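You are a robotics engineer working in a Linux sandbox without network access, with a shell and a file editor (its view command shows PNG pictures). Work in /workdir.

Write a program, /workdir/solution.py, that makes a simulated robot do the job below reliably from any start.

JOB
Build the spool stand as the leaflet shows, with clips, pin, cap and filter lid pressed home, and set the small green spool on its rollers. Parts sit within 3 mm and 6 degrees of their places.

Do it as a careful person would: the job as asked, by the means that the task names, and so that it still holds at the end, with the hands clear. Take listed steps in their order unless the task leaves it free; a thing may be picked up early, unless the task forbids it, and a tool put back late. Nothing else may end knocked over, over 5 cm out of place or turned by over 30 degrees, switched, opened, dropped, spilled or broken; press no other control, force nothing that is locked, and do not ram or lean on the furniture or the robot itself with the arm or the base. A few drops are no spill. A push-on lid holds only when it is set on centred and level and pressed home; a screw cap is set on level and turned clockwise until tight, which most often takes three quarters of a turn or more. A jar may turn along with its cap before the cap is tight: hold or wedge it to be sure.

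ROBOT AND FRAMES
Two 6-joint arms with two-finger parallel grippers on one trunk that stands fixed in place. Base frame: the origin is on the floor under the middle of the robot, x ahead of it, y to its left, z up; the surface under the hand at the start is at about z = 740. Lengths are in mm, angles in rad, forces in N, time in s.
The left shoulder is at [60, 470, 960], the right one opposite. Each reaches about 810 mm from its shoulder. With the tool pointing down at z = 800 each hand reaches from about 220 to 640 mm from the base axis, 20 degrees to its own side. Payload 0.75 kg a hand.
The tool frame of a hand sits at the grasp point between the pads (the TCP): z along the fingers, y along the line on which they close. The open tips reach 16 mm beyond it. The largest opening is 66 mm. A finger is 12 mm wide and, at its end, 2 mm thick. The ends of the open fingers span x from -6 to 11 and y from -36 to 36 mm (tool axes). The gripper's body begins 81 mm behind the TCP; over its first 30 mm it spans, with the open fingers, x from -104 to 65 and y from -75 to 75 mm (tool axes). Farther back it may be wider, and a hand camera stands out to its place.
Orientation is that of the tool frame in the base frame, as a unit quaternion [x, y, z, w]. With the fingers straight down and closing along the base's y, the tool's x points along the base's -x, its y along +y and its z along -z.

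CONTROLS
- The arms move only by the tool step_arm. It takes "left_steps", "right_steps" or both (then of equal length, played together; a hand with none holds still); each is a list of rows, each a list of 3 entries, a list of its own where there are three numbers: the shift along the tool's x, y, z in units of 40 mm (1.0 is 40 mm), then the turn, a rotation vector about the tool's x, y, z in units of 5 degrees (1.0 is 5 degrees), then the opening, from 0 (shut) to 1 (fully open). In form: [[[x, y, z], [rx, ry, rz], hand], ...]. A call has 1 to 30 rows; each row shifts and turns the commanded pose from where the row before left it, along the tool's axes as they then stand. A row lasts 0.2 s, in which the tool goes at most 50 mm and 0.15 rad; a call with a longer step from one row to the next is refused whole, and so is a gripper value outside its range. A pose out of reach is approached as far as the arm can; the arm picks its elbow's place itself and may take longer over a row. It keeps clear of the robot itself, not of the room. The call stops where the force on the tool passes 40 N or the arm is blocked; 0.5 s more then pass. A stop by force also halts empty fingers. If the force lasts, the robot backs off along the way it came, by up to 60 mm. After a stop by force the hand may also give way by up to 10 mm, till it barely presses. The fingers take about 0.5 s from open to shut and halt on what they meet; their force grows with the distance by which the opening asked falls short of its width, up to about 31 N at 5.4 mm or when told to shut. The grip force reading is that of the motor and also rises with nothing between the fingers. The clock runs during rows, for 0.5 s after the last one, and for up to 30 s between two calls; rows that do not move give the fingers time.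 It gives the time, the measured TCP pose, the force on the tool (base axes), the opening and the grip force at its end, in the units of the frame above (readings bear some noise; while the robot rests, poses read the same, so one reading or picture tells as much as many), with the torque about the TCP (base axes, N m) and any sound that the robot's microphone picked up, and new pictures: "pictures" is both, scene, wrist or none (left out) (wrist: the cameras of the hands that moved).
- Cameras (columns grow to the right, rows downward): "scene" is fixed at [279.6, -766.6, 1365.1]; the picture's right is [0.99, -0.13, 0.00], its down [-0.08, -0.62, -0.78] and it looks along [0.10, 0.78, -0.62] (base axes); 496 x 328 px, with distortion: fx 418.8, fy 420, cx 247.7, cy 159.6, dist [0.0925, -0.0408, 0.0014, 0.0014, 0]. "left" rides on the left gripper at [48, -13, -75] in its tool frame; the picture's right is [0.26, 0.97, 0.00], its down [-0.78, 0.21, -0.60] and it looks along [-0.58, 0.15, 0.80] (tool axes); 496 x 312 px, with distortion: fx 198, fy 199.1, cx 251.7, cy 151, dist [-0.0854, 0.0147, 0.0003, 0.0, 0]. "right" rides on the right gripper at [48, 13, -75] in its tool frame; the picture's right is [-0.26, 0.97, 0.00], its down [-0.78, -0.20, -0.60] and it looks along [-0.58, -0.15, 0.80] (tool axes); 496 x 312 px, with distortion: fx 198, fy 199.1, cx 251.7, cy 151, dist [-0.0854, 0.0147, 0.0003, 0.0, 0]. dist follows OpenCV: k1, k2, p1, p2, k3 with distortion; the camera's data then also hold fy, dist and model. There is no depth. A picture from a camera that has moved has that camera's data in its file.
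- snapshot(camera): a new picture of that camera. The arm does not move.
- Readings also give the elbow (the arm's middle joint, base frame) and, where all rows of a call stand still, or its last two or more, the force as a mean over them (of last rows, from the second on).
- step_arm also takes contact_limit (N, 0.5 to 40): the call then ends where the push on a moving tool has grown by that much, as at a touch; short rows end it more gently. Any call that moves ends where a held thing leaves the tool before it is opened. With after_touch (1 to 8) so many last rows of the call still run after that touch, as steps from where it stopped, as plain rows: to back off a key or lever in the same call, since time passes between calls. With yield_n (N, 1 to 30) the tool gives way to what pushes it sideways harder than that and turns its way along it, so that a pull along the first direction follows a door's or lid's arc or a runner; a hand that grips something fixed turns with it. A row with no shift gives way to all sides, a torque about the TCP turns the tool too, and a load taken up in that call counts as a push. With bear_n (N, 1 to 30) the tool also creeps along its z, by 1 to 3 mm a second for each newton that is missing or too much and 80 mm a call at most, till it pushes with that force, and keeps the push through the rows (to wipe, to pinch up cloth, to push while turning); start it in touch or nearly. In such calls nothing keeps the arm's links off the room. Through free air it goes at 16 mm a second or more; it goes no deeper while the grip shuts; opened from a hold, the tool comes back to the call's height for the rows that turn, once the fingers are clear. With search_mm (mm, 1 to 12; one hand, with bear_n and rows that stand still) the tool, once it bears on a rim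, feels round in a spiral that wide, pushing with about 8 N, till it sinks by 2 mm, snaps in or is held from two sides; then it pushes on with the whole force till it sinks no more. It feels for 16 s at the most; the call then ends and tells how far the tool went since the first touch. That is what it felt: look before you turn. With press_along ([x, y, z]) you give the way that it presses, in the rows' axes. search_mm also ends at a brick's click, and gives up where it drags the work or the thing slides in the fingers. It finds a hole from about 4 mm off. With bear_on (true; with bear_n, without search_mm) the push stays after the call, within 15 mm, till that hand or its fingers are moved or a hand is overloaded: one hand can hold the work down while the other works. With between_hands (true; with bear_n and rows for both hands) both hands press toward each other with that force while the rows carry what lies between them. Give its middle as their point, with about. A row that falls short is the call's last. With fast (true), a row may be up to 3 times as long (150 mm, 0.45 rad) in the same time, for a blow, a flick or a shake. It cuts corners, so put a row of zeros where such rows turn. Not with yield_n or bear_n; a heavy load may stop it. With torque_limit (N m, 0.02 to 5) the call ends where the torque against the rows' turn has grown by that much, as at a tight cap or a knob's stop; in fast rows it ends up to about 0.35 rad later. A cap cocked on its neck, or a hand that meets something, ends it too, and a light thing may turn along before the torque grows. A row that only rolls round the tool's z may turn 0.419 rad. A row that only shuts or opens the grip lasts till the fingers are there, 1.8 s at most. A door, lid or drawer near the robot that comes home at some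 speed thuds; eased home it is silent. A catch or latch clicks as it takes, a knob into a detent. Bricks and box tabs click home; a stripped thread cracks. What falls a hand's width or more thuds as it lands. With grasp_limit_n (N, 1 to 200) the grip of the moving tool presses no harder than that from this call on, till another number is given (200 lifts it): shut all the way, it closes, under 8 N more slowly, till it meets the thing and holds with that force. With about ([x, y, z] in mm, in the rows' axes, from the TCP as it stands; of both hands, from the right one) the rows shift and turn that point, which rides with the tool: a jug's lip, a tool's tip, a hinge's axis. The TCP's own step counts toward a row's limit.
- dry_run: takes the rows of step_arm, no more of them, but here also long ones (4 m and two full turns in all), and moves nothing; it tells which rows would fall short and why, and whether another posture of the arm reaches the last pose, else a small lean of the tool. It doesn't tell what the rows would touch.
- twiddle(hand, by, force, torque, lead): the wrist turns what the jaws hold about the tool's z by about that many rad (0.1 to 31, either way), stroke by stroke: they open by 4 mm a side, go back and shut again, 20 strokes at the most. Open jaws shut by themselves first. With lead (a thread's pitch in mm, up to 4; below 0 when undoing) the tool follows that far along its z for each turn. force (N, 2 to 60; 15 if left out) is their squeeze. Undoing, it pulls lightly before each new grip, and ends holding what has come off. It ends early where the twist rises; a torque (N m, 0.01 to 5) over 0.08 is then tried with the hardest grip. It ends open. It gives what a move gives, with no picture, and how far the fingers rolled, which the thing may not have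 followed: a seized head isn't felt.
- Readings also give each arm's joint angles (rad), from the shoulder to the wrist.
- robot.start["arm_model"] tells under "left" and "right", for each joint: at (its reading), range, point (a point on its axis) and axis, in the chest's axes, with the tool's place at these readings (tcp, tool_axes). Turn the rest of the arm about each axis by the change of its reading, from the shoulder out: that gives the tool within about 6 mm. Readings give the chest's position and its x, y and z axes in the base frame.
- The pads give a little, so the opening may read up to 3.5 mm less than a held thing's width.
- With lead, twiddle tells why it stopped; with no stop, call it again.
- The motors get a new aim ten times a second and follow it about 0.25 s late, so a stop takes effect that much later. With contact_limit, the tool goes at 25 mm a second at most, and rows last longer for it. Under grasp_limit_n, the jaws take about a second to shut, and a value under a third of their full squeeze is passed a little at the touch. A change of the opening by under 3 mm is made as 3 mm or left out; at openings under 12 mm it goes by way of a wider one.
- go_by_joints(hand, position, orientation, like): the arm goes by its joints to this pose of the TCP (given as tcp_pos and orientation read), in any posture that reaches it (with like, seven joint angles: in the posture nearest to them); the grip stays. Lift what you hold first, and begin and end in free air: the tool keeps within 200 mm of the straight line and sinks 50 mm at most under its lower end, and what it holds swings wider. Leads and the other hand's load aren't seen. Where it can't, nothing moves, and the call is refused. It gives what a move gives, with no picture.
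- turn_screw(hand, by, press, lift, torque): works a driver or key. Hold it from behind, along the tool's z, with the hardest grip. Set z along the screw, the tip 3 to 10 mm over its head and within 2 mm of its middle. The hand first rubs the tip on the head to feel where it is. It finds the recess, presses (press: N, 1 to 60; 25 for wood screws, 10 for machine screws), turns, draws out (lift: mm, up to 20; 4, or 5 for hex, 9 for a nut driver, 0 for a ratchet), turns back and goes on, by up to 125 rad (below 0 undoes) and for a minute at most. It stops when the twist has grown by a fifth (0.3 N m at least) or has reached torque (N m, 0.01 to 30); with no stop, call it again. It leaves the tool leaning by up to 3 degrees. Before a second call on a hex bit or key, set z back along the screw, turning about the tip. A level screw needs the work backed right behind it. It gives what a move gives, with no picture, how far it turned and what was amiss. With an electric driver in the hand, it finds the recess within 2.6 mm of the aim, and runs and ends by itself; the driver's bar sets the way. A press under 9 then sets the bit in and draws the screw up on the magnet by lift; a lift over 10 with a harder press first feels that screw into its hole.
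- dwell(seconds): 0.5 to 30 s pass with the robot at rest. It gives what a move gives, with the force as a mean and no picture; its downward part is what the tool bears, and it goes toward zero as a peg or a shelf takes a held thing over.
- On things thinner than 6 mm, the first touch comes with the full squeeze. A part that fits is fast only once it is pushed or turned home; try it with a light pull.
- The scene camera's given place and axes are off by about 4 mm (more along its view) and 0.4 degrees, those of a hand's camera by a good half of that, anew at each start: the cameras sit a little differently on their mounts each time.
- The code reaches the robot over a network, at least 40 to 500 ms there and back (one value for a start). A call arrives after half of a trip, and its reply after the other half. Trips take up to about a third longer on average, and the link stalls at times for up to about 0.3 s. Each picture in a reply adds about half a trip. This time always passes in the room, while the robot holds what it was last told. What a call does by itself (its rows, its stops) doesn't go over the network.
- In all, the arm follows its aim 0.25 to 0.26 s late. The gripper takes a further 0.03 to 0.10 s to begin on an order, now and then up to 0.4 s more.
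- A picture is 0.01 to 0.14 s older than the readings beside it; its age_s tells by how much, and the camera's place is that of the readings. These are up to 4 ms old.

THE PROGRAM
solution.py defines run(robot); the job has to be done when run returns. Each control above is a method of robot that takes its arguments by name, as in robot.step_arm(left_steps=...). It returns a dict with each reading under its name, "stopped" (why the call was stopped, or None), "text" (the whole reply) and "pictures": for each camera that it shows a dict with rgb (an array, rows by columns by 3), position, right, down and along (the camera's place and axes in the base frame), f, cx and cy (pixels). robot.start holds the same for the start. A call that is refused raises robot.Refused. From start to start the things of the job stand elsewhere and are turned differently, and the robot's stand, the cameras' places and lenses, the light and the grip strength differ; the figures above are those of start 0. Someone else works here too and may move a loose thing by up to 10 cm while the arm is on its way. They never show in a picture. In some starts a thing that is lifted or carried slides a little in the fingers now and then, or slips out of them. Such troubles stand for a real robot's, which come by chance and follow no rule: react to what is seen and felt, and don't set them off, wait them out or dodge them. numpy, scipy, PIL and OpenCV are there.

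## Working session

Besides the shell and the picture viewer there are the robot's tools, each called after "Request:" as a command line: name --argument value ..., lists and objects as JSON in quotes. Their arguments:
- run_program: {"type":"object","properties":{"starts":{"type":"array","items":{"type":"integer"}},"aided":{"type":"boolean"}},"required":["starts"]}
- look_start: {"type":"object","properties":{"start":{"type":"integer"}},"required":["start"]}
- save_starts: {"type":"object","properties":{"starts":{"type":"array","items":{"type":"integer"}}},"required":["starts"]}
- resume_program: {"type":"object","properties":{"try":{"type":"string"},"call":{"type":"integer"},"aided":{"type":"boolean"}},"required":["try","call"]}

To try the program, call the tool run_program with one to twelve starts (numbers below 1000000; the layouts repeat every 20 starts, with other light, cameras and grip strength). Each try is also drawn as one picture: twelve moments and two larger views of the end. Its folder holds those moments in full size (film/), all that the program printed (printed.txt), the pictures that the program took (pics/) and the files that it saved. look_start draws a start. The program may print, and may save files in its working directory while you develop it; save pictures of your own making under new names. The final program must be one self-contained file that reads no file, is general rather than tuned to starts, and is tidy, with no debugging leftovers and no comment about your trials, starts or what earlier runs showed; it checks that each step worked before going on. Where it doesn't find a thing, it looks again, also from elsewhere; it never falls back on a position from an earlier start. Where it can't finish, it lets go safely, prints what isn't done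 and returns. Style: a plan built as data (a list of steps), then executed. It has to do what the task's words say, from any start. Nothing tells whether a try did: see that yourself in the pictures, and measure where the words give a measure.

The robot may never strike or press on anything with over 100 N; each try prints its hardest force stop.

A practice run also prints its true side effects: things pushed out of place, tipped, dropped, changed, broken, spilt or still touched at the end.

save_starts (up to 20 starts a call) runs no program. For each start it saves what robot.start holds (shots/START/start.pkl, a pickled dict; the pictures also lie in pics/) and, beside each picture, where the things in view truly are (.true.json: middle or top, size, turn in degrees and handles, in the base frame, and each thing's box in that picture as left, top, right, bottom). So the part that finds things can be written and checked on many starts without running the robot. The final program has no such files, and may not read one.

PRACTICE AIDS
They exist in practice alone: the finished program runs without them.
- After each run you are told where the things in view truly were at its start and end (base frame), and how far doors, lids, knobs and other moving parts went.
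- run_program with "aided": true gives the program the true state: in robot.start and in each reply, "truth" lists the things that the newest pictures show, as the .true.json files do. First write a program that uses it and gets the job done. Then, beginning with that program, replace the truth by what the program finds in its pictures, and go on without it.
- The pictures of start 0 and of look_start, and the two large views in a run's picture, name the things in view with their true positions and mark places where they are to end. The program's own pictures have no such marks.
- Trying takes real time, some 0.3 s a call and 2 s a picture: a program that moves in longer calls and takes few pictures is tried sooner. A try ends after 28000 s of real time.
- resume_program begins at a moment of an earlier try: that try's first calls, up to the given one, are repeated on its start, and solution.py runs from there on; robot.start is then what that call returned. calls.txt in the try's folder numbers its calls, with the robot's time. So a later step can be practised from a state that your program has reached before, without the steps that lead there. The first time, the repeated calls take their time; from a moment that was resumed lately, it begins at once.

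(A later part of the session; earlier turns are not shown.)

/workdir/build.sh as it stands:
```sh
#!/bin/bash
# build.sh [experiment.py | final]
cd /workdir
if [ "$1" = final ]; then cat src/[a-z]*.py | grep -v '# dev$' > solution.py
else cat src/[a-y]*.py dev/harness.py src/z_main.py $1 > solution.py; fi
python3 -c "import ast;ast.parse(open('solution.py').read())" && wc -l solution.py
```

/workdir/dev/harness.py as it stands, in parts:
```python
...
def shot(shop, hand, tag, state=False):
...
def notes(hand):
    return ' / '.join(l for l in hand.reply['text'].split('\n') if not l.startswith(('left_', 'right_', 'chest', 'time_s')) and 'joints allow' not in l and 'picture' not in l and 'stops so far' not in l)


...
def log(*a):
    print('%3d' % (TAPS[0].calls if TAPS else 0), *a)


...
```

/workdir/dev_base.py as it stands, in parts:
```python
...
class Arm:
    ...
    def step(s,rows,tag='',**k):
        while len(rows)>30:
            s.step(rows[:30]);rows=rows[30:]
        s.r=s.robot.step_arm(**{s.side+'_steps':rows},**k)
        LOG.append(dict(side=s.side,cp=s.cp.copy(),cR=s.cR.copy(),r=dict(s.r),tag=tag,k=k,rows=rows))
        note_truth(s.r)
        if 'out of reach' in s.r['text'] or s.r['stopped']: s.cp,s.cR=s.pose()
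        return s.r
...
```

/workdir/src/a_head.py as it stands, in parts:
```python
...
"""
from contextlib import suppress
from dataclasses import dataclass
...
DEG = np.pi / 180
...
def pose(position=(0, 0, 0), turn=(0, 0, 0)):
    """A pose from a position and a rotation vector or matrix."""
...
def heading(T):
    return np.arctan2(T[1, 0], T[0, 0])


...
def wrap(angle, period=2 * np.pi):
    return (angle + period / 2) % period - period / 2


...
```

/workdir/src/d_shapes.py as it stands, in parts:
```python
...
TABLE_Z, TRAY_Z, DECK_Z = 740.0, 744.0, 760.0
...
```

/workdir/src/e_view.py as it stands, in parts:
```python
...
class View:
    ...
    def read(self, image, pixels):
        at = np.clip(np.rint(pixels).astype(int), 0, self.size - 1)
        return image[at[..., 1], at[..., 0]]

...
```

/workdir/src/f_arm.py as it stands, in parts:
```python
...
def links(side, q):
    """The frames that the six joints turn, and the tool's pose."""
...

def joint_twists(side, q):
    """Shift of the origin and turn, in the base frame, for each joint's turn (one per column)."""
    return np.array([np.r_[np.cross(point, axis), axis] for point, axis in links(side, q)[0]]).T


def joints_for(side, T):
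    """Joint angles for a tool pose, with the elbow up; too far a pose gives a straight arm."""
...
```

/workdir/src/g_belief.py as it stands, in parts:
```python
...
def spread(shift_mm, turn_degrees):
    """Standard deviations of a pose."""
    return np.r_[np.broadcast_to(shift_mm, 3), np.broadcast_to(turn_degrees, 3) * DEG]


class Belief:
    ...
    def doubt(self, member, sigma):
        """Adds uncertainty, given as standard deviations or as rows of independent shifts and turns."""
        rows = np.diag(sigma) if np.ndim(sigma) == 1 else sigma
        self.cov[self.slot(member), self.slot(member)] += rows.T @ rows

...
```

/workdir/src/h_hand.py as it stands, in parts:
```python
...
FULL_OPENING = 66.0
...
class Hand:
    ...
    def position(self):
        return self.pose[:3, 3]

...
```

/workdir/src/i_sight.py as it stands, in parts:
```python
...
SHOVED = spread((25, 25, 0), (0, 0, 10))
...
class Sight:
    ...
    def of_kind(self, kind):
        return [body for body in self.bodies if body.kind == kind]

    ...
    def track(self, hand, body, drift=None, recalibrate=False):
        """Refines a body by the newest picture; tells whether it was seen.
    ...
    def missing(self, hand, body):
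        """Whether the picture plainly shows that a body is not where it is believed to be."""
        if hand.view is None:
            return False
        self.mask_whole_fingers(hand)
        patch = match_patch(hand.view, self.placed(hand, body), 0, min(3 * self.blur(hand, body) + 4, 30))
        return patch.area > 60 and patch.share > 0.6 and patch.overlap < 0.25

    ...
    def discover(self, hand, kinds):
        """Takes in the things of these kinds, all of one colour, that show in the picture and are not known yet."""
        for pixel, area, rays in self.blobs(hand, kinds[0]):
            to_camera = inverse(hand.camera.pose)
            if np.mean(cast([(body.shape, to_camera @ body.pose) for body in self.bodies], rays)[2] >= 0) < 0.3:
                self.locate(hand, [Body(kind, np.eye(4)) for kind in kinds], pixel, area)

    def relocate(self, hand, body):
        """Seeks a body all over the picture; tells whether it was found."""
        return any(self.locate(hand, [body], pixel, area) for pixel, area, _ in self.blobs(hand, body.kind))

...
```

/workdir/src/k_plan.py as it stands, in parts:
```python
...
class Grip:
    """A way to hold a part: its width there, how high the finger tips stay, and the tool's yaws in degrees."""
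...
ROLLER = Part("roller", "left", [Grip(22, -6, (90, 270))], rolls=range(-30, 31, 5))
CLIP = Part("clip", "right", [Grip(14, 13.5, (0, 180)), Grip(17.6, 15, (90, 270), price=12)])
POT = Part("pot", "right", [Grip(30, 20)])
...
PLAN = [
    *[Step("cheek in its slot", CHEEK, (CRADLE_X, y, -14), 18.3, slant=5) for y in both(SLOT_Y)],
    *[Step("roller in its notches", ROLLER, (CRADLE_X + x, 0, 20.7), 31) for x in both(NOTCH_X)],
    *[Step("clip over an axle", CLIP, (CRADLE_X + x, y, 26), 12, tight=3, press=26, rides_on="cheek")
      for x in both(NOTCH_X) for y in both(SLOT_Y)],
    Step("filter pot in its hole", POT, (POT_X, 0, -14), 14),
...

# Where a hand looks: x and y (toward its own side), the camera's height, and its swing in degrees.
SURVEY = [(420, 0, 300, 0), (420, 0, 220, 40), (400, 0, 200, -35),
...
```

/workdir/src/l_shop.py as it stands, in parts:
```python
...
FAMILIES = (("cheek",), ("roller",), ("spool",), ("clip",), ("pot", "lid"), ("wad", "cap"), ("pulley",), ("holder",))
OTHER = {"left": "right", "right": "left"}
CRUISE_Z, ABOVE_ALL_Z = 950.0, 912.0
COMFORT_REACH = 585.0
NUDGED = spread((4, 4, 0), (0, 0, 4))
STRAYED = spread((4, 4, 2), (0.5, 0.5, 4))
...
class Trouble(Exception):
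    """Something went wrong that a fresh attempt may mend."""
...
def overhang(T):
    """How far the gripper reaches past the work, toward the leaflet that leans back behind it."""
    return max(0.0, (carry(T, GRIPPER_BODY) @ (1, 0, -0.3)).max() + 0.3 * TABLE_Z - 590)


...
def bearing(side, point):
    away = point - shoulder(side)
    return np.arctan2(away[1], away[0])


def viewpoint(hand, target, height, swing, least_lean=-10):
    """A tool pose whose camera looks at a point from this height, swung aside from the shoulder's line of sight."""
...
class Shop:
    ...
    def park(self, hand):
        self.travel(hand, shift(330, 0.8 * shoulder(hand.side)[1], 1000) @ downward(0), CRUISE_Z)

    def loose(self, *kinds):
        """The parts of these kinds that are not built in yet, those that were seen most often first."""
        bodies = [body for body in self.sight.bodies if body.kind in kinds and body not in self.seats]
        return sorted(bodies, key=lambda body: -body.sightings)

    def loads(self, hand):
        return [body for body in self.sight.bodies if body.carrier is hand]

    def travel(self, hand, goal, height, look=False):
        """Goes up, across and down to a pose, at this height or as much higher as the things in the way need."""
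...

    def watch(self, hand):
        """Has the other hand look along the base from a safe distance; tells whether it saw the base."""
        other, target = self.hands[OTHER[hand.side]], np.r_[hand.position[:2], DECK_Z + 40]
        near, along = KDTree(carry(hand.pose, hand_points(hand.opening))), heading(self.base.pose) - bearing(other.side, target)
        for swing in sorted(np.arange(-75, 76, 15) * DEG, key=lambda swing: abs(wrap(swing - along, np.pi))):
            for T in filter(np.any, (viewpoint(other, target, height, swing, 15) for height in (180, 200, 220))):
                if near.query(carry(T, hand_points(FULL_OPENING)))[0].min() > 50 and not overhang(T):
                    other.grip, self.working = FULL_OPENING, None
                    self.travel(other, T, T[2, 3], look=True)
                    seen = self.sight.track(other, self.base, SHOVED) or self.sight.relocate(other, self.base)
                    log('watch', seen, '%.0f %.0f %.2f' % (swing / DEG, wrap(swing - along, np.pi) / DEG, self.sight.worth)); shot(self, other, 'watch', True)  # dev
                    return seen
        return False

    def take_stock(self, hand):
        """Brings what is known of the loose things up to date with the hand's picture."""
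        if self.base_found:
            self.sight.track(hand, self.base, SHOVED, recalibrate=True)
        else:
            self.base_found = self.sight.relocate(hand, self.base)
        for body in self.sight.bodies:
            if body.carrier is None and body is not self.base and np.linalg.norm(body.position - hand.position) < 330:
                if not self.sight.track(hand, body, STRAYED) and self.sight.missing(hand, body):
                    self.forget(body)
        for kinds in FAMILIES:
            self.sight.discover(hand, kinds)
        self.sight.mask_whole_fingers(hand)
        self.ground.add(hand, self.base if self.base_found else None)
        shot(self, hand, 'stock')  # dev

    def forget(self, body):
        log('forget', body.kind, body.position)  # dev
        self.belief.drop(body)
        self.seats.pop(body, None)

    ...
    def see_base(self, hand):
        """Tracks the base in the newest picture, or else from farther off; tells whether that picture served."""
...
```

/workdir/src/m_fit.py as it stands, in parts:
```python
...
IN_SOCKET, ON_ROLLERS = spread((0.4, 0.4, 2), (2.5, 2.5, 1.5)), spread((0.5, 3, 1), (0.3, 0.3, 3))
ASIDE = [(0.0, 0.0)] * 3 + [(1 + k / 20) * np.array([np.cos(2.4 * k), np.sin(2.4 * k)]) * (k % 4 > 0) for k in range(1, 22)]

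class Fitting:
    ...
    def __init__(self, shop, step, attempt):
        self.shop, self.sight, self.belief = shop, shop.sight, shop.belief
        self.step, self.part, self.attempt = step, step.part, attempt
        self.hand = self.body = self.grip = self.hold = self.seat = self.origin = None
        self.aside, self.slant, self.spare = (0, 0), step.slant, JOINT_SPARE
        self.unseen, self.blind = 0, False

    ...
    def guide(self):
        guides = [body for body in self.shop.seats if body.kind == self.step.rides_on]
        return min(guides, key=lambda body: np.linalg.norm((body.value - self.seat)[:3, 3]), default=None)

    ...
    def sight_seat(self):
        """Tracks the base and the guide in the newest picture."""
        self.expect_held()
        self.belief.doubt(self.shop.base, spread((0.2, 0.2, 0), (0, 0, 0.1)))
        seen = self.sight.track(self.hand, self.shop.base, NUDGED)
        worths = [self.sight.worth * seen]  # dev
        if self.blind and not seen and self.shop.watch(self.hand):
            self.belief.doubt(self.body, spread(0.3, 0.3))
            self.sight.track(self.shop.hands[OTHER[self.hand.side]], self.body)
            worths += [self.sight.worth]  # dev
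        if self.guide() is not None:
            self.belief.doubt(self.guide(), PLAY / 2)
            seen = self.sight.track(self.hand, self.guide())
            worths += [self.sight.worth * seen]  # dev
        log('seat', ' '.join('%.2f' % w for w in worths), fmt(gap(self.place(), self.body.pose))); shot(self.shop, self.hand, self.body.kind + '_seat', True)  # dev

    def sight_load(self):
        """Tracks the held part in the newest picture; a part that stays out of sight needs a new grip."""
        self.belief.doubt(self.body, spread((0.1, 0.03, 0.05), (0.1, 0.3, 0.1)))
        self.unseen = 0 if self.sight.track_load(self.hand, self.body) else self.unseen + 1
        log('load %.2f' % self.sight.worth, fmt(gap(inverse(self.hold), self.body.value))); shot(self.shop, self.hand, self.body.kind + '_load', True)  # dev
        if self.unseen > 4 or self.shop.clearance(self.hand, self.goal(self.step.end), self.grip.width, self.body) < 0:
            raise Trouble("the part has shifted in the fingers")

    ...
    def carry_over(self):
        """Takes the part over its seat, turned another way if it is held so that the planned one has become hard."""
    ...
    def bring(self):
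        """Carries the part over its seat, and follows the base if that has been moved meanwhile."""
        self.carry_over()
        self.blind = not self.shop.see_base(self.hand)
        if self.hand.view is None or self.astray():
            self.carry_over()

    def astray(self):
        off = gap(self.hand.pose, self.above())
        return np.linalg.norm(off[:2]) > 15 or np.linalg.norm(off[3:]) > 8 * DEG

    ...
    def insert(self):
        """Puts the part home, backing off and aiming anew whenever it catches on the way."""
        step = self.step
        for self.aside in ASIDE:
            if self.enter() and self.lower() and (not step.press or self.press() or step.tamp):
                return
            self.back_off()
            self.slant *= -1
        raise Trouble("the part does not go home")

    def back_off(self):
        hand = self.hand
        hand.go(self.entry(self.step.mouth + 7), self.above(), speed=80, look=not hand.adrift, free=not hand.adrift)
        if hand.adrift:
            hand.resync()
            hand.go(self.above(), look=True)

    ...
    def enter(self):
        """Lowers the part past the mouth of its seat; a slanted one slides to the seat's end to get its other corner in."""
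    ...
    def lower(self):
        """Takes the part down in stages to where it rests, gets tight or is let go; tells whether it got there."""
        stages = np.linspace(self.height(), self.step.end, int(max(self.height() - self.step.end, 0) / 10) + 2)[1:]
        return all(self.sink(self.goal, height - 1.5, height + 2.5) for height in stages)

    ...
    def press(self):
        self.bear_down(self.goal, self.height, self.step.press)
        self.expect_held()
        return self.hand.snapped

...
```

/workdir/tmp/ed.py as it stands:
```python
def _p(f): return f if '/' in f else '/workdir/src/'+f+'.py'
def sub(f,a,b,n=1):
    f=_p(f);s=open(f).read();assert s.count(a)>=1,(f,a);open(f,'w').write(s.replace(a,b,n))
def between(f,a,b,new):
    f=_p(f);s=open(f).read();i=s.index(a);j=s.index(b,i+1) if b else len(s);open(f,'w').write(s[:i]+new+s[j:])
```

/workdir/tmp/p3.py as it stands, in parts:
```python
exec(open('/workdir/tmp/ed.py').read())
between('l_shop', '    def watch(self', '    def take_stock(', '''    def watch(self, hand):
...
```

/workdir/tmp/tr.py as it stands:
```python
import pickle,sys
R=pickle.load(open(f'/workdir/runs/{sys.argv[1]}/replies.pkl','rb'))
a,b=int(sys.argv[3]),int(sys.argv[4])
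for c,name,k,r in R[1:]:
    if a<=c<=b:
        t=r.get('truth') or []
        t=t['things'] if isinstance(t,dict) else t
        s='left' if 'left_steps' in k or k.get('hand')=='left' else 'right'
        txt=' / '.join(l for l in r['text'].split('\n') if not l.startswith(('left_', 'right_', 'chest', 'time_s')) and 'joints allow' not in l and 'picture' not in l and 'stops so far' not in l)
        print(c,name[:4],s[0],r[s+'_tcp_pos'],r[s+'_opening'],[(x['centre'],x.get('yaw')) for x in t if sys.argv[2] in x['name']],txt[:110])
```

```bash
cd /workdir && cp -r src old/src_035 && python3 - <<'E'
exec(open('tmp/ed.py').read())
sub('f_arm','def joint_twists(','''def arm_points(side, T):
    """Points along the forearm and the hand, for a tool pose."""
    (elbow, _), (wrist, _) = links(side, joints_for(side, T))[0][2:4]
    return np.vstack([np.linspace(elbow, wrist, 8), np.linspace(wrist, T[:3, 3], 6)])


def joint_twists(''')
between('l_shop','    def watch(self','    def take_stock','''    def watch(self, hand):
        """Has the other hand look at the base and this hand's load, and withdraw again; tells whether it saw the base."""
        other, target = self.hands[OTHER[hand.side]], np.r_[hand.position[:2], DECK_Z + 40]
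        arm, along = KDTree(arm_points(hand.side, hand.pose)), heading(self.base.pose) - bearing(other.side, target)
        swings = sorted(np.arange(-75, 76, 15) * DEG, key=lambda swing: abs(wrap(swing - along, np.pi)))
        for T in filter(np.any, (viewpoint(other, target, height, swing, 15) for swing in swings for height in (180, 210))):
            points = arm_points(other.side, T)
            if arm.query(points)[0].min() > ELBOW_ROOM and points[-6:, 0].min() > TRUNK_X and not overhang(T):
                other.grip = FULL_OPENING
                self.travel(other, T, T[2, 3], look=True)
                seen = self.sight.track(other, self.base, SHOVED) or self.sight.relocate(other, self.base)
                log('watch', seen, '%.0f %.2f' % (wrap(heading(T) - heading(self.base.pose), np.pi) / DEG, self.sight.worth), notes(other)); shot(self, other, 'watch', True)  # dev
                for load in self.loads(hand) * seen:
                    self.belief.doubt(load, spread(0.3, 0.3))
                    self.sight.track(other, load)
                self.park(other)
                return seen
        log('nowatch')  # dev
        return False

''')
sub('l_shop','COMFORT_REACH = 585.0','COMFORT_REACH, ELBOW_ROOM, TRUNK_X = 585.0, 185.0, 210.0')
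between('m_fit','        if self.blind and not seen','        if self.guide() is not None:\n            self.belief.doubt','')
sub('m_fit','        self.unseen, self.blind = 0, False','        self.unseen = 0')
between('m_fit','        self.blind = not self.shop.see_base','    def astray','''        self.shop.see_base(self.hand)
        if self.shop.working != self.hand.side or self.astray():
            self.carry_over()

''')
# look-alikes
sub('k_plan','# Where a hand looks','KIT = Counter(step.part.kind for step in PLAN)\n\n# Where a hand looks')
sub('a_head','from contextlib','from collections import Counter\nfrom contextlib')
between('l_shop','        for body in self.sight.bodies:\n            if body.carrier is None and body is not self.base','        self.sight.mask_whole_fingers','''        for body in self.sight.bodies:
            if body.carrier is None and body is not self.base and np.linalg.norm(body.position - hand.position) < 330:
                if not self.sight.track(hand, body, STRAYED) and self.sight.missing(hand, body):
                    self.forget(body)
        for family in FAMILIES:
            self.discover(hand, family)
''')
sub('l_shop','    def forget(self, body):','''    def discover(self, hand, family):
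        """Takes in new parts of one colour. Where one kind seems too many, its look-alikes are told apart afresh."""
        for kind in family if len(family) > 1 else ():
            for body in self.loose(kind) if len(self.sight.of_kind(kind)) > KIT[kind] else ():
                self.forget(body)
        built = Counter(body.kind for body in self.seats)
        kinds = [kind for kind in family if built[kind] < max(KIT[kind], 1)]
        if kinds:
            self.sight.discover(hand, kinds)

    def forget(self, body):''')
E
sed -n '/def see_base/,/def place_of_base/p' src/l_shop.py; ./build.sh; grep -vE '^\s*$' runs/035_start68/printed.txt | sed -n '/== clip/,$p' | head -70 | cut -c1-170
```

```text
    def see_base(self, hand):
        """Tracks the base in the newest picture, or else from farther off; tells whether that picture served."""
        if self.sight.track(hand, self.base, SHOVED):
            return True
        log('base unseen %.2f' % self.sight.worth); shot(self, hand, 'nobase', True)  # dev
        if not (self.loads(hand) and self.watch(hand)):
            self.base_found = False
            self.find_base(OTHER[hand.side] if self.loads(hand) else hand.side)
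        return False

    def place_of_base(self):
2168 solution.py
134 == clip over an axle right price 67 lean 10/10*
136 found clip [ 386.8 -364.7  744. ] 1.00 0.95
136 hover True 1.00 [-0.2 0.7 -0.1 | -0.0 0.0 1.0]
137 around True 0.96 [3.3 1.7 1.3 | 0.1 -0.4 0.2]
139 shut 17.0 32.6 True 0.90 [0.5 0.0 1.6 | 0.2 -0.7 -0.8]
141 seat 0.99 0.96 [0.9 -1.4 43.8 | 0.0 -0.3 -0.8]
141 load 0.89 [-0.5 0.0 -1.1 | 0.2 1.8 0.9]
142 seat 1.00 0.86 [-1.0 0.4 13.1 | -0.8 0.5 0.2]
143 try 8.5 [-0.8 1.2 9.2 | 0.1 0.1 0.2] [10.8 15.2 -1. ] 
144 try 8.5 [-1.7 -0.9 2.0 | -0.2 0.4 0.1] [2.4 3.1 7. ] 
145 press 8 [-0.4 0.7 1.6 | 0.2 0.2 0.1] [-0.8 -2.3 15.6] 
146 press 14 [-0.3 0.7 1.0 | 0.2 0.2 0.1] [-2.5 -3.2 19.3] 
147 press 20 [-0.2 0.7 0.4 | 0.2 0.0 -0.0] [-3.8 -7.  24.4] 
148 press 26 [0.0 0.9 0.1 | 0.1 0.1 0.1] [-3.1 -4.8 30.6] 
149 seat 1.00 0.96 [0.1 1.4 46.4 | 0.4 0.1 0.2]
149 load 0.94 [-0.6 -0.1 -1.2 | 0.5 0.7 1.1]
150 seat 1.00 0.85 [-1.0 -0.3 15.1 | -0.2 0.3 0.2]
151 try 8.5 [-1.1 -1.9 1.8 | -0.4 0.3 -0.1] [2.6 2.7 1.2] 
152 press 8 [-0.1 -0.5 0.4 | -0.4 0.3 -0.2] [-3.1 -4.  13.1] 
153 press 14 [-0.2 -0.6 0.4 | -0.4 0.3 -0.2] [3.2 5.9 8.6] 
154 press 20 [-0.5 -1.0 0.4 | -0.4 0.2 0.0] [-0.8 -0.7 12.4] 
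155 press 26 [0.0 -0.7 0.3 | -0.2 -0.0 0.0] [ 4.1  4.7 23.9] 
156 seat 0.99 0.97 [1.2 2.3 46.0 | -0.0 -0.1 0.1]
156 load 0.97 [-0.7 -0.1 -1.4 | 0.7 -0.1 1.2]
157 seat 1.00 0.90 [-1.1 0.4 14.9 | -0.3 0.3 0.0]
158 try 8.5 [-0.6 -0.1 7.4 | -0.2 0.2 0.0] [2.7 3.2 1.9] 
159 try 5.5 [-0.8 -0.9 0.3 | 0.1 -0.0 0.0] [4.  5.4 2.7] 
160 press 8 [-0.4 -0.4 -0.2 | -0.1 0.1 0.0] [-6.6 -9.   8.2] 
161 press 14 [-0.3 -0.5 -0.4 | -0.1 0.0 0.0] [ 5.   5.7 17.3] 
162 press 20 [0.1 -0.1 -0.4 | 0.0 -0.2 -0.0] [-5.9 -8.  19.3] 
163 press 26 [0.5 0.3 -0.6 | 0.0 -0.2 0.1] [ 2.4  2.7 24.4] 
164 seat 0.97 0.95 [0.1 0.7 47.7 | 0.2 -0.2 0.2]
164 load 0.98 [-0.8 -0.2 -1.5 | 0.9 -0.4 1.3]
165 seat 1.00 0.92 [-1.0 -0.9 17.5 | -0.2 -0.0 -0.0]
166 try 8.5 [-0.6 -0.3 6.5 | -0.2 0.0 -0.1] [1.2 0.4 2.7] 
167 try 5.5 [-0.6 0.2 1.5 | -0.2 0.0 -0.1] [1.8 0.3 2.4] 
168 press 8 [0.1 -0.9 -0.4 | -0.1 -0.1 -0.1] [ 1.8  2.3 11.6] 
169 press 14 [0.5 -0.5 -0.5 | 0.0 -0.1 -0.1] [-5.3 -7.5 16. ] 
170 press 20 [0.9 -0.3 -0.7 | -0.1 -0.1 -0.1] [-6.6 -8.8 19.4] 
171 press 26 [-0.3 -1.8 -0.7 | -0.2 0.0 -0.1] [ 3.9  3.7 17.6] 
172 seat 0.99 0.95 [-0.3 0.7 44.9 | 0.1 -0.0 -0.0]
172 load 0.98 [-0.8 -0.2 -1.6 | 0.9 -0.7 1.3]
173 seat 1.00 0.90 [-1.4 -0.4 17.9 | -0.0 0.0 -0.0]
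174 try 8.5 [-0.5 -1.2 5.0 | -0.2 0.2 0.1] [-3.8 -3.4  3.1] 
175 press 8 [-0.6 -0.4 1.0 | -0.1 0.1 0.1] [7.3 9.3 5.7] 
176 press 14 [-0.1 0.2 1.1 | -0.1 0.1 -0.0] [-1.7 -2.7 16.1] 
177 press 20 [-0.2 0.0 1.2 | -0.2 0.2 -0.0] [ 2.3  3.1 14.5] 
178 press 26 [-0.3 -0.1 1.3 | -0.1 0.1 -0.0] [ 2.4  3.1 16.8] 
179 seat 0.99 0.95 [-0.0 0.3 45.0 | 0.2 -0.1 -0.1]
179 load 0.95 [-0.9 -0.2 -1.6 | 1.0 -0.9 1.4]
180 seat 1.00 0.92 [-0.2 0.2 18.4 | 0.1 0.1 -0.2]
181 try 8.5 [-0.2 -0.4 3.9 | -0.5 0.4 -0.1] [-5.5 -6.   2.6] 
182 press 8 [-0.8 -1.1 3.7 | -0.6 0.5 -0.1] [ -9.  -11.    2.1] 
183 press 14 [-1.1 -1.7 -0.2 | -0.5 0.4 0.2] [7.2 9.  7.7] 
184 press 20 [0.0 -0.4 -0.6 | -0.2 0.0 0.1] [ 3.1  2.8 21.1] 
185 press 26 [-0.9 -1.8 -0.5 | -0.5 0.3 -0.1] [-2.  -2.1 17.8] 
186 seat 0.98 0.92 [0.5 1.4 42.7 | -0.1 0.1 0.2]
186 load 0.92 [-0.9 -0.2 -1.7 | 1.1 -1.0 1.4]
187 seat 1.00 0.91 [-0.4 0.2 18.3 | -0.1 0.1 0.2]
188 try 8.5 [-0.4 -0.6 4.5 | -0.2 0.0 0.1] [2.  2.7 2.3] 
189 press 8 [-0.6 -0.6 -0.0 | -0.3 0.1 0.0] [1.4 0.5 9.5] 
190 press 14 [0.3 -0.0 -0.1 | 0.1 0.0 0.0] [ 2.1  4.4 14.4] 
191 press 20 [0.3 -0.2 -0.3 | -0.1 0.1 0.0] [ -7.1 -10.4  22.3] 
192 press 26 [-0.3 -0.9 -0.2 | -0.5 0.1 0.0] [ 5.3  5.9 15.7] 
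193 seat 0.97 0.94 [0.2 0.6 45.8 | 0.2 -0.3 0.0]
193 load 0.89 [-0.9 -0.3 -1.7 | 1.1 -1.1 1.4]
194 seat 1.00 0.88 [0.7 -4.6 14.7 | -0.7 0.4 -0.2]
195 try 8.5 [3.9 -0.1 11.0 | 0.4 -0.5 0.1] [3.3 1.9 8.2] 
196 try 8.5 [3.1 -1.4 11.3 | 0.0 -0.1 0.0] [ -6.9 -10.7   8.3] 
197 seat 0.96 0.95 [2.8 0.1 45.8 | 0.3 -0.2 0.0]
```

```bash
cd /workdir && grep -vE '^\s*$' runs/035_start68/printed.txt | sed -n '/^197 seat/,$p' | grep -v -E ' (seat|load) ' | head -64 | cut -c1-130; python3 tmp/tr.py 035_start68 clip 141 150 | cut -c1-260
```

```text
199 try 8.5 [0.3 1.5 7.1 | 0.1 0.1 -0.0] [-1.2 -0.8  3. ] 
200 try 5.5 [0.5 1.5 3.1 | 0.3 -0.0 -0.0] [1.2 0.3 2.9] 
201 press 8 [0.8 -0.0 2.5 | -0.1 -0.1 0.0] [-3.6 -5.5  9.6] 
202 press 14 [0.5 -0.5 2.3 | -0.3 0.0 0.0] [ 0.  -0.8 12.3] 
203 press 20 [0.0 -1.1 2.5 | -0.1 -0.0 0.1] [ 6.8  7.1 12.7] 
204 press 26 [0.9 -0.5 2.2 | -0.2 -0.1 0.0] [ -9.1 -13.4  26.2] 
207 try 8.5 [-1.0 -1.3 6.0 | 0.1 0.1 -0.1] [-2.  -3.7  3.5] 
208 try 5.5 [-0.2 0.1 1.9 | 0.1 0.1 -0.1] [0.4 0.6 1.9] 
209 press 8 [-0.4 -0.1 0.1 | 0.3 0.0 -0.0] [6.3 8.3 1.3] 
210 press 14 [0.8 1.2 -0.0 | 0.1 0.0 -0.0] [-4.7 -8.2 15.3] 
211 press 20 [0.1 0.2 -0.2 | -0.1 0.2 0.0] [ 8.1  9.8 12.1] 
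212 press 26 [-0.1 -0.3 -0.2 | -0.1 0.2 0.0] [-3.2 -2.9 15.5] 
215 try 8.5 [-0.1 0.3 6.6 | -0.2 0.3 -0.0] [ 0.5 -0.1  2.9] 
216 try 5.5 [0.5 0.8 3.2 | 0.1 -0.1 -0.1] [13.7 16.6 -3.1] 
217 press 8 [-0.5 -0.7 0.1 | -0.1 -0.0 -0.1] [10.3 13.6  2.6] 
218 press 14 [0.5 0.3 0.1 | 0.1 -0.0 -0.2] [-5.  -7.5 15.3] 
219 press 20 [-0.4 -0.9 -0.1 | -0.4 0.2 -0.0] [-3.7 -4.6 17.8] 
220 press 26 [-0.5 -1.1 -0.0 | -0.2 0.2 0.1] [ 3.4  3.3 15.8] 
223 try 8.5 [-1.2 -1.1 2.8 | -0.6 0.3 -0.0] [-10.7 -13.1   0.9] 
224 press 8 [0.5 -0.9 0.5 | -0.2 0.1 -0.0] [ 8.6 11.4  2.7] 
225 press 14 [0.7 -0.7 0.2 | -0.2 -0.2 0.1] [ 4.2  3.8 12.2] 
226 press 20 [1.4 -0.3 -0.2 | -0.3 -0.2 0.1] [-2.7 -2.7 22.6] 
227 press 26 [0.7 -1.0 0.3 | -0.4 -0.0 0.1] [ 4.8  5.9 17.1] 
230 try 8.5 [-0.9 -1.4 3.2 | -0.3 0.0 0.3] [1.1 1.5 3.5] 
231 press 8 [-0.3 1.0 1.6 | 0.3 -0.2 0.1] [ 1.4  3.2 13.2] 
232 press 14 [0.0 1.3 1.5 | 0.4 -0.3 0.1] [ 0.4  3.4 17.2] 
233 press 20 [0.0 1.1 1.5 | 0.3 -0.2 0.1] [-0.9 -0.2 22.3] 
234 press 26 [0.3 1.2 1.3 | 0.3 -0.3 0.1] [-1.6 -1.1 26.8] 
237 try 8.5 [0.4 0.8 4.8 | 0.1 -0.0 -0.0] [-0.3 -1.1  3. ] 
238 press 8 [-0.3 -0.6 -0.0 | -0.1 -0.0 0.1] [ -7.8 -10.3  10. ] 
239 press 14 [0.5 0.1 -0.0 | 0.0 -0.1 -0.0] [ 0.9  2.7 17.8] 
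240 press 20 [-0.6 -1.1 0.0 | -0.3 0.1 0.1] [-6.1 -6.5 17.9] 
241 press 26 [-0.3 -1.1 -0.2 | -0.3 0.1 0.1] [-6.9 -9.  28.3] 
244 try 8.5 [0.5 0.7 6.0 | 0.2 -0.1 0.0] [0.7 0.8 4. ] 
245 try 5.5 [0.3 0.6 1.1 | 0.2 -0.1 -0.1] [0.6 1.9 3.8] 
246 press 8 [0.4 0.4 -0.0 | 0.0 -0.0 0.0] [-7.1 -8.5 12.6] 
247 press 14 [0.2 0.1 -0.0 | -0.0 0.1 0.2] [6.  8.3 9.8] 
248 press 20 [0.2 -0.1 -0.1 | -0.1 0.2 0.1] [ 5.8  8.1 14.5] 
249 press 26 [-0.2 -0.6 -0.3 | -0.3 0.1 0.2] [ 6.6  8.5 16.5] 
252 try 8.5 [1.0 1.1 6.1 | -0.1 0.1 0.0] [ 0.7 -0.8  2.6] 
253 try 5.5 [1.3 1.2 3.0 | -0.1 -0.0 0.4] [11.2 16.4 -3.6] 
254 press 8 [-1.4 0.4 0.6 | -0.1 0.1 -0.1] [2.7 4.8 1.1] 
255 press 14 [-0.5 1.1 -0.1 | -0.3 0.2 -0.1] [-7.4 -8.2 17.5] 
256 press 20 [-0.7 0.7 0.0 | -0.3 0.3 -0.0] [ 2.6  4.9 12.1] 
257 press 26 [-1.7 -0.9 -0.3 | -0.4 0.3 -0.0] [-5.3 -5.6 16.9] 
260 try 8.5 [0.0 1.0 5.9 | 0.0 0.1 0.1] [1.8 0.9 2.3] 
261 try 5.5 [-0.3 0.9 0.3 | -0.1 0.1 -0.0] [-3.1 -7.5  4.5] 
262 press 8 [0.8 -0.4 -0.1 | -0.3 0.0 -0.1] [10.9 12.   4. ] 
263 press 14 [0.4 -1.2 -0.5 | -0.1 -0.2 -0.1] [ 8.  10.2  8.5] 
264 press 20 [1.3 0.1 -0.4 | -0.1 -0.2 -0.1] [-3.3 -4.6 21.3] 
265 press 26 [0.6 -1.2 -0.7 | -0.2 -0.2 -0.1] [ 4.4  5.8 18.9] 
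268 try 8.5 [-0.4 -1.0 6.2 | 0.0 0.2 -0.4] [-2.6 -0.7  2.4] 
269 try 5.5 [0.1 -0.0 5.7 | 0.1 -0.1 -0.0] [4.4 5.  1.3] 
270 try 5.5 [-0.7 -1.6 3.8 | -0.2 0.2 0.1] [6.5 8.9 0.6] 
271 press 8 [-1.0 -1.2 2.0 | -0.5 0.3 -0.0] [ -8.3 -11.2   0.9] 
272 press 14 [0.7 0.7 1.0 | -0.2 0.0 -0.0] [-0.7 -0.3 17.3] 
273 press 20 [0.2 -0.3 1.2 | -0.2 -0.1 -0.0] [ 6.3  8.7 13.2] 
274 press 26 [0.6 -0.2 1.0 | 0.1 -0.2 0.0] [ -9.3 -12.   26. ] 
277 try 8.5 [1.8 2.4 12.9 | 0.3 -0.2 0.0] [4.  6.4 1.4] 
280 try 8.5 [-0.6 0.7 7.2 | 0.1 0.1 -0.1] [-0.6 -0.5  2.6] 
281 try 5.5 [0.3 1.3 5.5 | 0.3 -0.2 0.0] [ 9.3 11.7 -1.4] 
282 press 8 [-0.1 -1.5 3.3 | -0.7 0.3 0.1] [-10.3 -13.8   0.3] 
283 press 14 [0.5 -0.6 1.5 | -0.2 0.1 -0.2] [8.4 9.9 8.5] 
284 press 20 [1.4 0.1 1.4 | 0.2 -0.3 -0.1] [-0.2 -0.6 20.5] 
141 step r [428.8, 10.4, 858.1] 17.0 [([358.0, -198.0, 756.0], -82.0), ([365.0, -253.0, 756.0], -82.0), ([372.0, -307.0, 756.0], -82.0), ([427.0, 14.0, 842.0], -34.0)] 
142 step r [426.7, 12.0, 827.7] 17.0 [([358.0, -198.0, 756.0], -82.0), ([365.0, -253.0, 756.0], -82.0), ([372.0, -307.0, 756.0], -82.0), ([425.0, 16.0, 812.0], -33.0)] 
143 step r [426.7, 12.6, 823.7] 17.0 [([358.0, -198.0, 756.0], -82.0), ([365.0, -253.0, 756.0], -82.0), ([372.0, -307.0, 756.0], -82.0), ([425.0, 17.0, 808.0], -33.0)] 
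144 step r [426.0, 10.7, 816.6] 17.0 [([358.0, -198.0, 756.0], -82.0), ([365.0, -253.0, 756.0], -82.0), ([372.0, -307.0, 756.0], -82.0), ([424.0, 15.0, 801.0], -33.0)] 
145 step r [427.1, 12.2, 816.1] 17.0 [([358.0, -198.0, 756.0], -82.0), ([365.0, -253.0, 756.0], -82.0), ([372.0, -307.0, 756.0], -82.0), ([425.0, 16.0, 800.0], -33.0)] 
146 step r [427.2, 12.2, 815.5] 17.0 [([358.0, -198.0, 756.0], -82.0), ([365.0, -253.0, 756.0], -82.0), ([372.0, -307.0, 756.0], -82.0), ([425.0, 16.0, 800.0], -33.0)] 
147 step r [427.3, 12.2, 814.9] 17.3 [([358.0, -198.0, 756.0], -82.0), ([365.0, -253.0, 756.0], -82.0), ([372.0, -307.0, 756.0], -82.0), ([425.0, 16.0, 800.0], -33.0)] 
148 step r [427.5, 12.4, 814.7] 17.0 [([358.0, -198.0, 756.0], -82.0), ([365.0, -253.0, 756.0], -82.0), ([372.0, -307.0, 756.0], -82.0), ([426.0, 17.0, 800.0], -33.0)] 
149 step r [427.7, 13.6, 860.9] 17.0 [([358.0, -198.0, 756.0], -82.0), ([365.0, -253.0, 756.0], -82.0), ([372.0, -307.0, 756.0], -82.0), ([426.0, 18.0, 846.0], -33.0)] 
150 step r [426.9, 12.6, 829.6] 17.0 [([358.0, -198.0, 756.0], -82.0), ([365.0, -253.0, 756.0], -82.0), ([372.0, -307.0, 756.0], -82.0), ([425.0, 16.0, 814.0], -33.0)] 
```

```bash
cd /workdir && grep -vE '^\s*$' runs/035_start68/printed.txt | sed -n '/^284 press/,$p' | grep -v -E ' (seat) ' | head -40 | cut -c1-130; grep -h -A14 '== clip.*\*' runs/03[025]*/printed.txt | grep -E '==|load|snap' | cut -c1-100 | head -60
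```

```text
284 press 20 [1.4 0.1 1.4 | 0.2 -0.3 -0.1] [-0.2 -0.6 20.5] 
285 press 26 [1.4 -0.0 1.3 | -0.0 -0.3 0.1] [ -9.7 -13.4  26.1] 
286 load 0.94 [-1.2 -0.4 -1.7 | 1.3 -1.7 1.1]
288 try 8.5 [0.2 -0.5 8.2 | 0.0 -0.0 0.1] [1.7 0.6 5.9] 
289 try 5.5 [0.2 -0.4 1.2 | -0.0 0.1 0.1] [0.3 1.4 3.2] 
290 press 8 [-1.2 0.5 -0.6 | 0.0 -0.0 0.1] [7.1 9.7 8.9] 
291 press 14 [-0.9 0.6 -0.7 | -0.2 0.1 0.1] [-6.3 -7.9 14.6] 
292 press 20 [-1.4 -0.2 -0.8 | -0.2 0.1 0.1] [ 7.1 10.5 11.5] 
293 press 26 [-0.9 0.1 -0.9 | -0.2 0.0 0.1] [-4.1 -4.1 24.9] 
294 load 0.92 [-1.2 -0.4 -1.7 | 1.3 -1.7 1.1]
296 try 8.5 [0.1 1.9 8.8 | 0.2 -0.1 -0.0] [-1.3 -0.9  3.9] 
297 try 8.5 [-0.4 0.4 1.1 | -0.3 0.2 -0.1] [-1.2 -2.9  2.7] 
298 press 8 [0.7 -0.1 -0.1 | 0.0 -0.0 -0.1] [ 6.2  6.5 11.2] 
299 press 14 [0.3 -1.2 -0.3 | -0.2 0.1 -0.1] [-2.4 -5.1 12.1] 
300 press 20 [0.4 -1.3 -0.6 | -0.4 0.2 -0.1] [-5.7 -9.1 20.8] 
301 press 26 [-0.2 -2.5 -0.8 | -0.5 -0.1 -0.0] [ 6.6  8.  17.2] heard: snap
304 left True 0.97 [-0.5 -0.8 3.2 | -0.4 -0.6 0.4] snapped
304 == clip over an axle right price 68 lean 10/10*
305 found clip [ 378.4 -309.5  744. ] 1.00 0.96
305 hover True 0.98 [-0.5 0.3 0.5 | -0.1 -0.0 -0.9]
306 around True 0.95 [1.8 1.6 3.4 | 0.5 -0.5 1.0]
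308 shut 16.7 33.4 True 0.90 [0.8 -0.2 -1.7 | 0.2 -0.8 -0.2]
310 load 0.92 [0.5 -0.1 1.6 | 0.7 3.8 0.3]
312 try 8.5 [-0.2 -0.3 4.5 | -0.1 -0.0 0.1] [0.1 2.6 2.4] 
313 press 8 [0.3 0.7 0.2 | 0.3 -0.1 0.0] [ 3.6  7.4 11.8] 
314 press 14 [0.5 0.9 -0.3 | 0.2 0.1 -0.1] [-3.8 -9.1 17.2] heard: snap
317 left True 1.00 [-0.2 -0.1 -0.0 | 0.2 -0.3 0.0] snapped
317 == clip over an axle right price 22 lean 0/0
318 found clip [ 364.2 -200.4  744. ] 0.97 0.96
318 hover True 1.00 [0.3 -0.2 0.1 | -0.1 -0.0 -1.0]
319 around True 0.76 [1.4 2.2 1.0 | 0.4 -0.1 -0.3]
323 shut 13.3 33.0 True 0.79 [-0.3 1.8 0.8 | -0.8 -0.0 -0.1]
325 load 0.80 [-2.5 -0.1 -0.2 | -1.7 -1.5 -0.7]
327 try 8.5 [1.6 1.1 6.1 | 0.1 -0.1 -0.3] [0.9 0.9 1.8] 
328 try 5.5 [1.4 1.9 1.7 | 0.2 -0.2 -0.2] [ 0.9 -0.8  4. ] 
329 press 8 [1.3 1.6 1.3 | 0.2 -0.2 0.1] [5.2 5.5 5.8] 
330 press 14 [1.2 0.8 1.3 | 0.3 -0.2 -0.4] [ 4.8  5.2 13.7] 
331 press 20 [1.0 0.4 0.7 | 0.1 -0.2 -0.2] [ 1.8 -0.3 23. ] 
332 press 26 [1.0 0.3 0.6 | 0.1 -0.2 -0.0] [-3.5 -6.3 27.3] 
333 load 0.85 [-2.6 -0.1 -0.2 | -1.4 -1.8 -0.7]
130 == clip over an axle right price 58 lean 5/5*
136 load 0.86 [0.6 -0.5 1.8 | 1.1 3.2 1.0]
140 load 0.87 [0.8 -0.6 1.9 | 1.1 3.9 1.0]
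163 == clip over an axle right price 60 lean 5/5*
169 load 0.92 [0.6 -0.2 0.4 | 1.5 6.0 0.9]
107 == clip over an axle right price 65 lean 10/10*
113 load 0.80 [2.4 -0.1 0.5 | -0.5 2.7 -0.2]
118 press 14 [0.8 0.2 -0.7 | -0.0 0.0 -0.0] [-6.  -7.9 15.6] heard: snap
121 left True 1.00 [-0.4 0.5 -0.2 | 1.2 -0.3 -0.3] snapped
121 == clip over an axle right price 22 lean 0/0
137 == clip over an axle right price 69 lean 10/10*
143 load 0.77 [-1.2 0.0 -0.2 | 0.8 1.8 0.0]
147 press 14 [0.7 0.9 -0.9 | 0.1 -0.4 0.2] [ 1.3  1.8 18.8] heard: snap
150 left True 0.96 [-0.4 0.4 -0.6 | 0.6 0.0 1.2] snapped
150 == filter pot in its hole right price 20 lean 0/0
114 == clip over an axle right price 76 lean 15/15*
121 load 0.88 [2.4 0.4 -0.9 | 0.4 4.4 1.6]
128 press 20 [0.2 0.0 -0.4 | 0.0 0.2 -0.2] [ -6.2 -11.5  22. ] heard: snap
131 left True 0.98 [-0.1 -0.3 0.4 | 0.5 0.4 0.9] snapped
124 == clip over an axle right price 66 lean 10/10*
130 load 0.91 [1.4 0.0 0.0 | 0.8 2.2 0.1]
135 press 14 [0.5 1.1 -0.2 | -0.0 -0.1 0.0] [-5.5 -8.6 19.6] heard: snap
138 left True 1.00 [-0.2 -0.1 0.6 | -0.2 0.1 0.6] snapped
138 == clip over an axle right price 22 lean 0/0
160 == clip over an axle right price 70 lean 10/10*
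168 load 0.93 [-0.4 0.2 -0.6 | -0.1 1.4 1.6]
173 press 14 [0.4 0.9 -0.7 | 0.2 -0.3 0.1] [-1.7 -0.7 14.1] heard: snap
176 left True 1.00 [-0.2 0.0 0.6 | 0.4 0.5 1.3] snapped
176 == filter pot in its hole right price 25 lean 5/5
120 == clip over an axle right price 69 lean 10/10*
128 load 0.95 [1.3 -0.3 0.8 | 0.5 2.7 0.3]
132 load 0.95 [1.6 -0.3 0.8 | 0.5 3.3 0.2]
158 == clip over an axle right price 80 lean 15/15*
165 load 0.94 [0.6 -0.2 0.2 | 0.6 3.6 0.6]
172 load 0.90 [0.7 -0.2 0.1 | 0.8 3.5 0.7]
122 == clip over an axle right price 66 lean 5/5*
130 load 0.85 [1.6 -0.2 0.1 | 0.8 3.0 0.1]
134 press 14 [-0.3 -0.5 -1.9 | 0.3 -0.3 -0.1] [ 5.5  9.1 15.5] heard: snap
137 left True 0.98 [-0.2 0.1 -0.6 | 1.8 -0.3 -0.0] snapped
137 == clip over an axle right price 22 lean 0/0
131 == clip over an axle right price 64 lean 5/5*
140 load 0.92 [2.0 0.7 2.2 | -1.0 3.9 0.8]
144 press 14 [0.1 0.3 -1.3 | -0.3 0.0 0.4] [-4.3 -4.3 17. ] heard: snap
147 left True 0.91 [0.0 -0.1 0.7 | 1.5 -0.3 1.0] snapped
147 == clip over an axle right price 63 lean 5/5*
155 load 0.92 [-0.5 0.0 0.7 | 0.3 2.7 0.4]
159 press 14 [0.1 -0.1 -0.9 | 0.1 -0.2 0.1] [-2.7 -4.9 18.5] heard: snap
162 left True 0.97 [0.1 -0.1 0.5 | 0.8 -0.1 0.5] snapped
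162 == clip over an axle right price 22 lean 0/0
101 == clip over an axle right price 72 lean 10/10*
110 load 0.80 [-0.1 -0.2 -0.7 | 0.9 0.9 -0.4]
115 press 20 [0.3 0.5 -1.2 | 0.3 -0.2 -0.2] [ 8.5  9.9 17.7] heard: snap
118 left True 0.90 [-0.2 -0.0 -1.5 | 2.9 -2.8 0.3] snapped
118 == clip over an axle right price 66 lean 10/10*
127 load 0.97 [2.2 -0.3 -0.1 | 0.8 4.1 0.4]
132 press 14 [0.5 0.0 -0.8 | 0.2 -0.0 0.1] [ 6.1  7.8 18.2] heard: snap
135 left True 1.00 [-0.6 0.5 -0.1 | 1.5 -0.2 0.7] snapped
135 == clip over an axle right price 21 lean 0/0
134 == clip over an axle right price 67 lean 10/10*
141 load 0.89 [-0.5 0.0 -1.1 | 0.2 1.8 0.9]
```

```bash
cd /workdir && python3 - <<'E'
exec(open('tmp/ed.py').read())
sub('k_plan','Grip(17.6, 15, (90, 270), price=12)','Grip(17.6, 17, (90, 270), price=12)')
between('m_fit','        step = self.step\n        for self.aside in ASIDE','    def back_off','''        step, presses = self.step, 0
        for self.aside in ASIDE:
            if self.enter() and self.lower():
                if not step.press or self.press() or step.tamp:
                    return
                presses += 1
            self.back_off()
            self.slant *= -1
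            if presses == 4:
                break
        raise Trouble("the part does not go home")

''')
sub('m_fit','for k in range(1, 22)]','for k in range(1, 12)]')
E
./build.sh
```

```text
2172 solution.py
```

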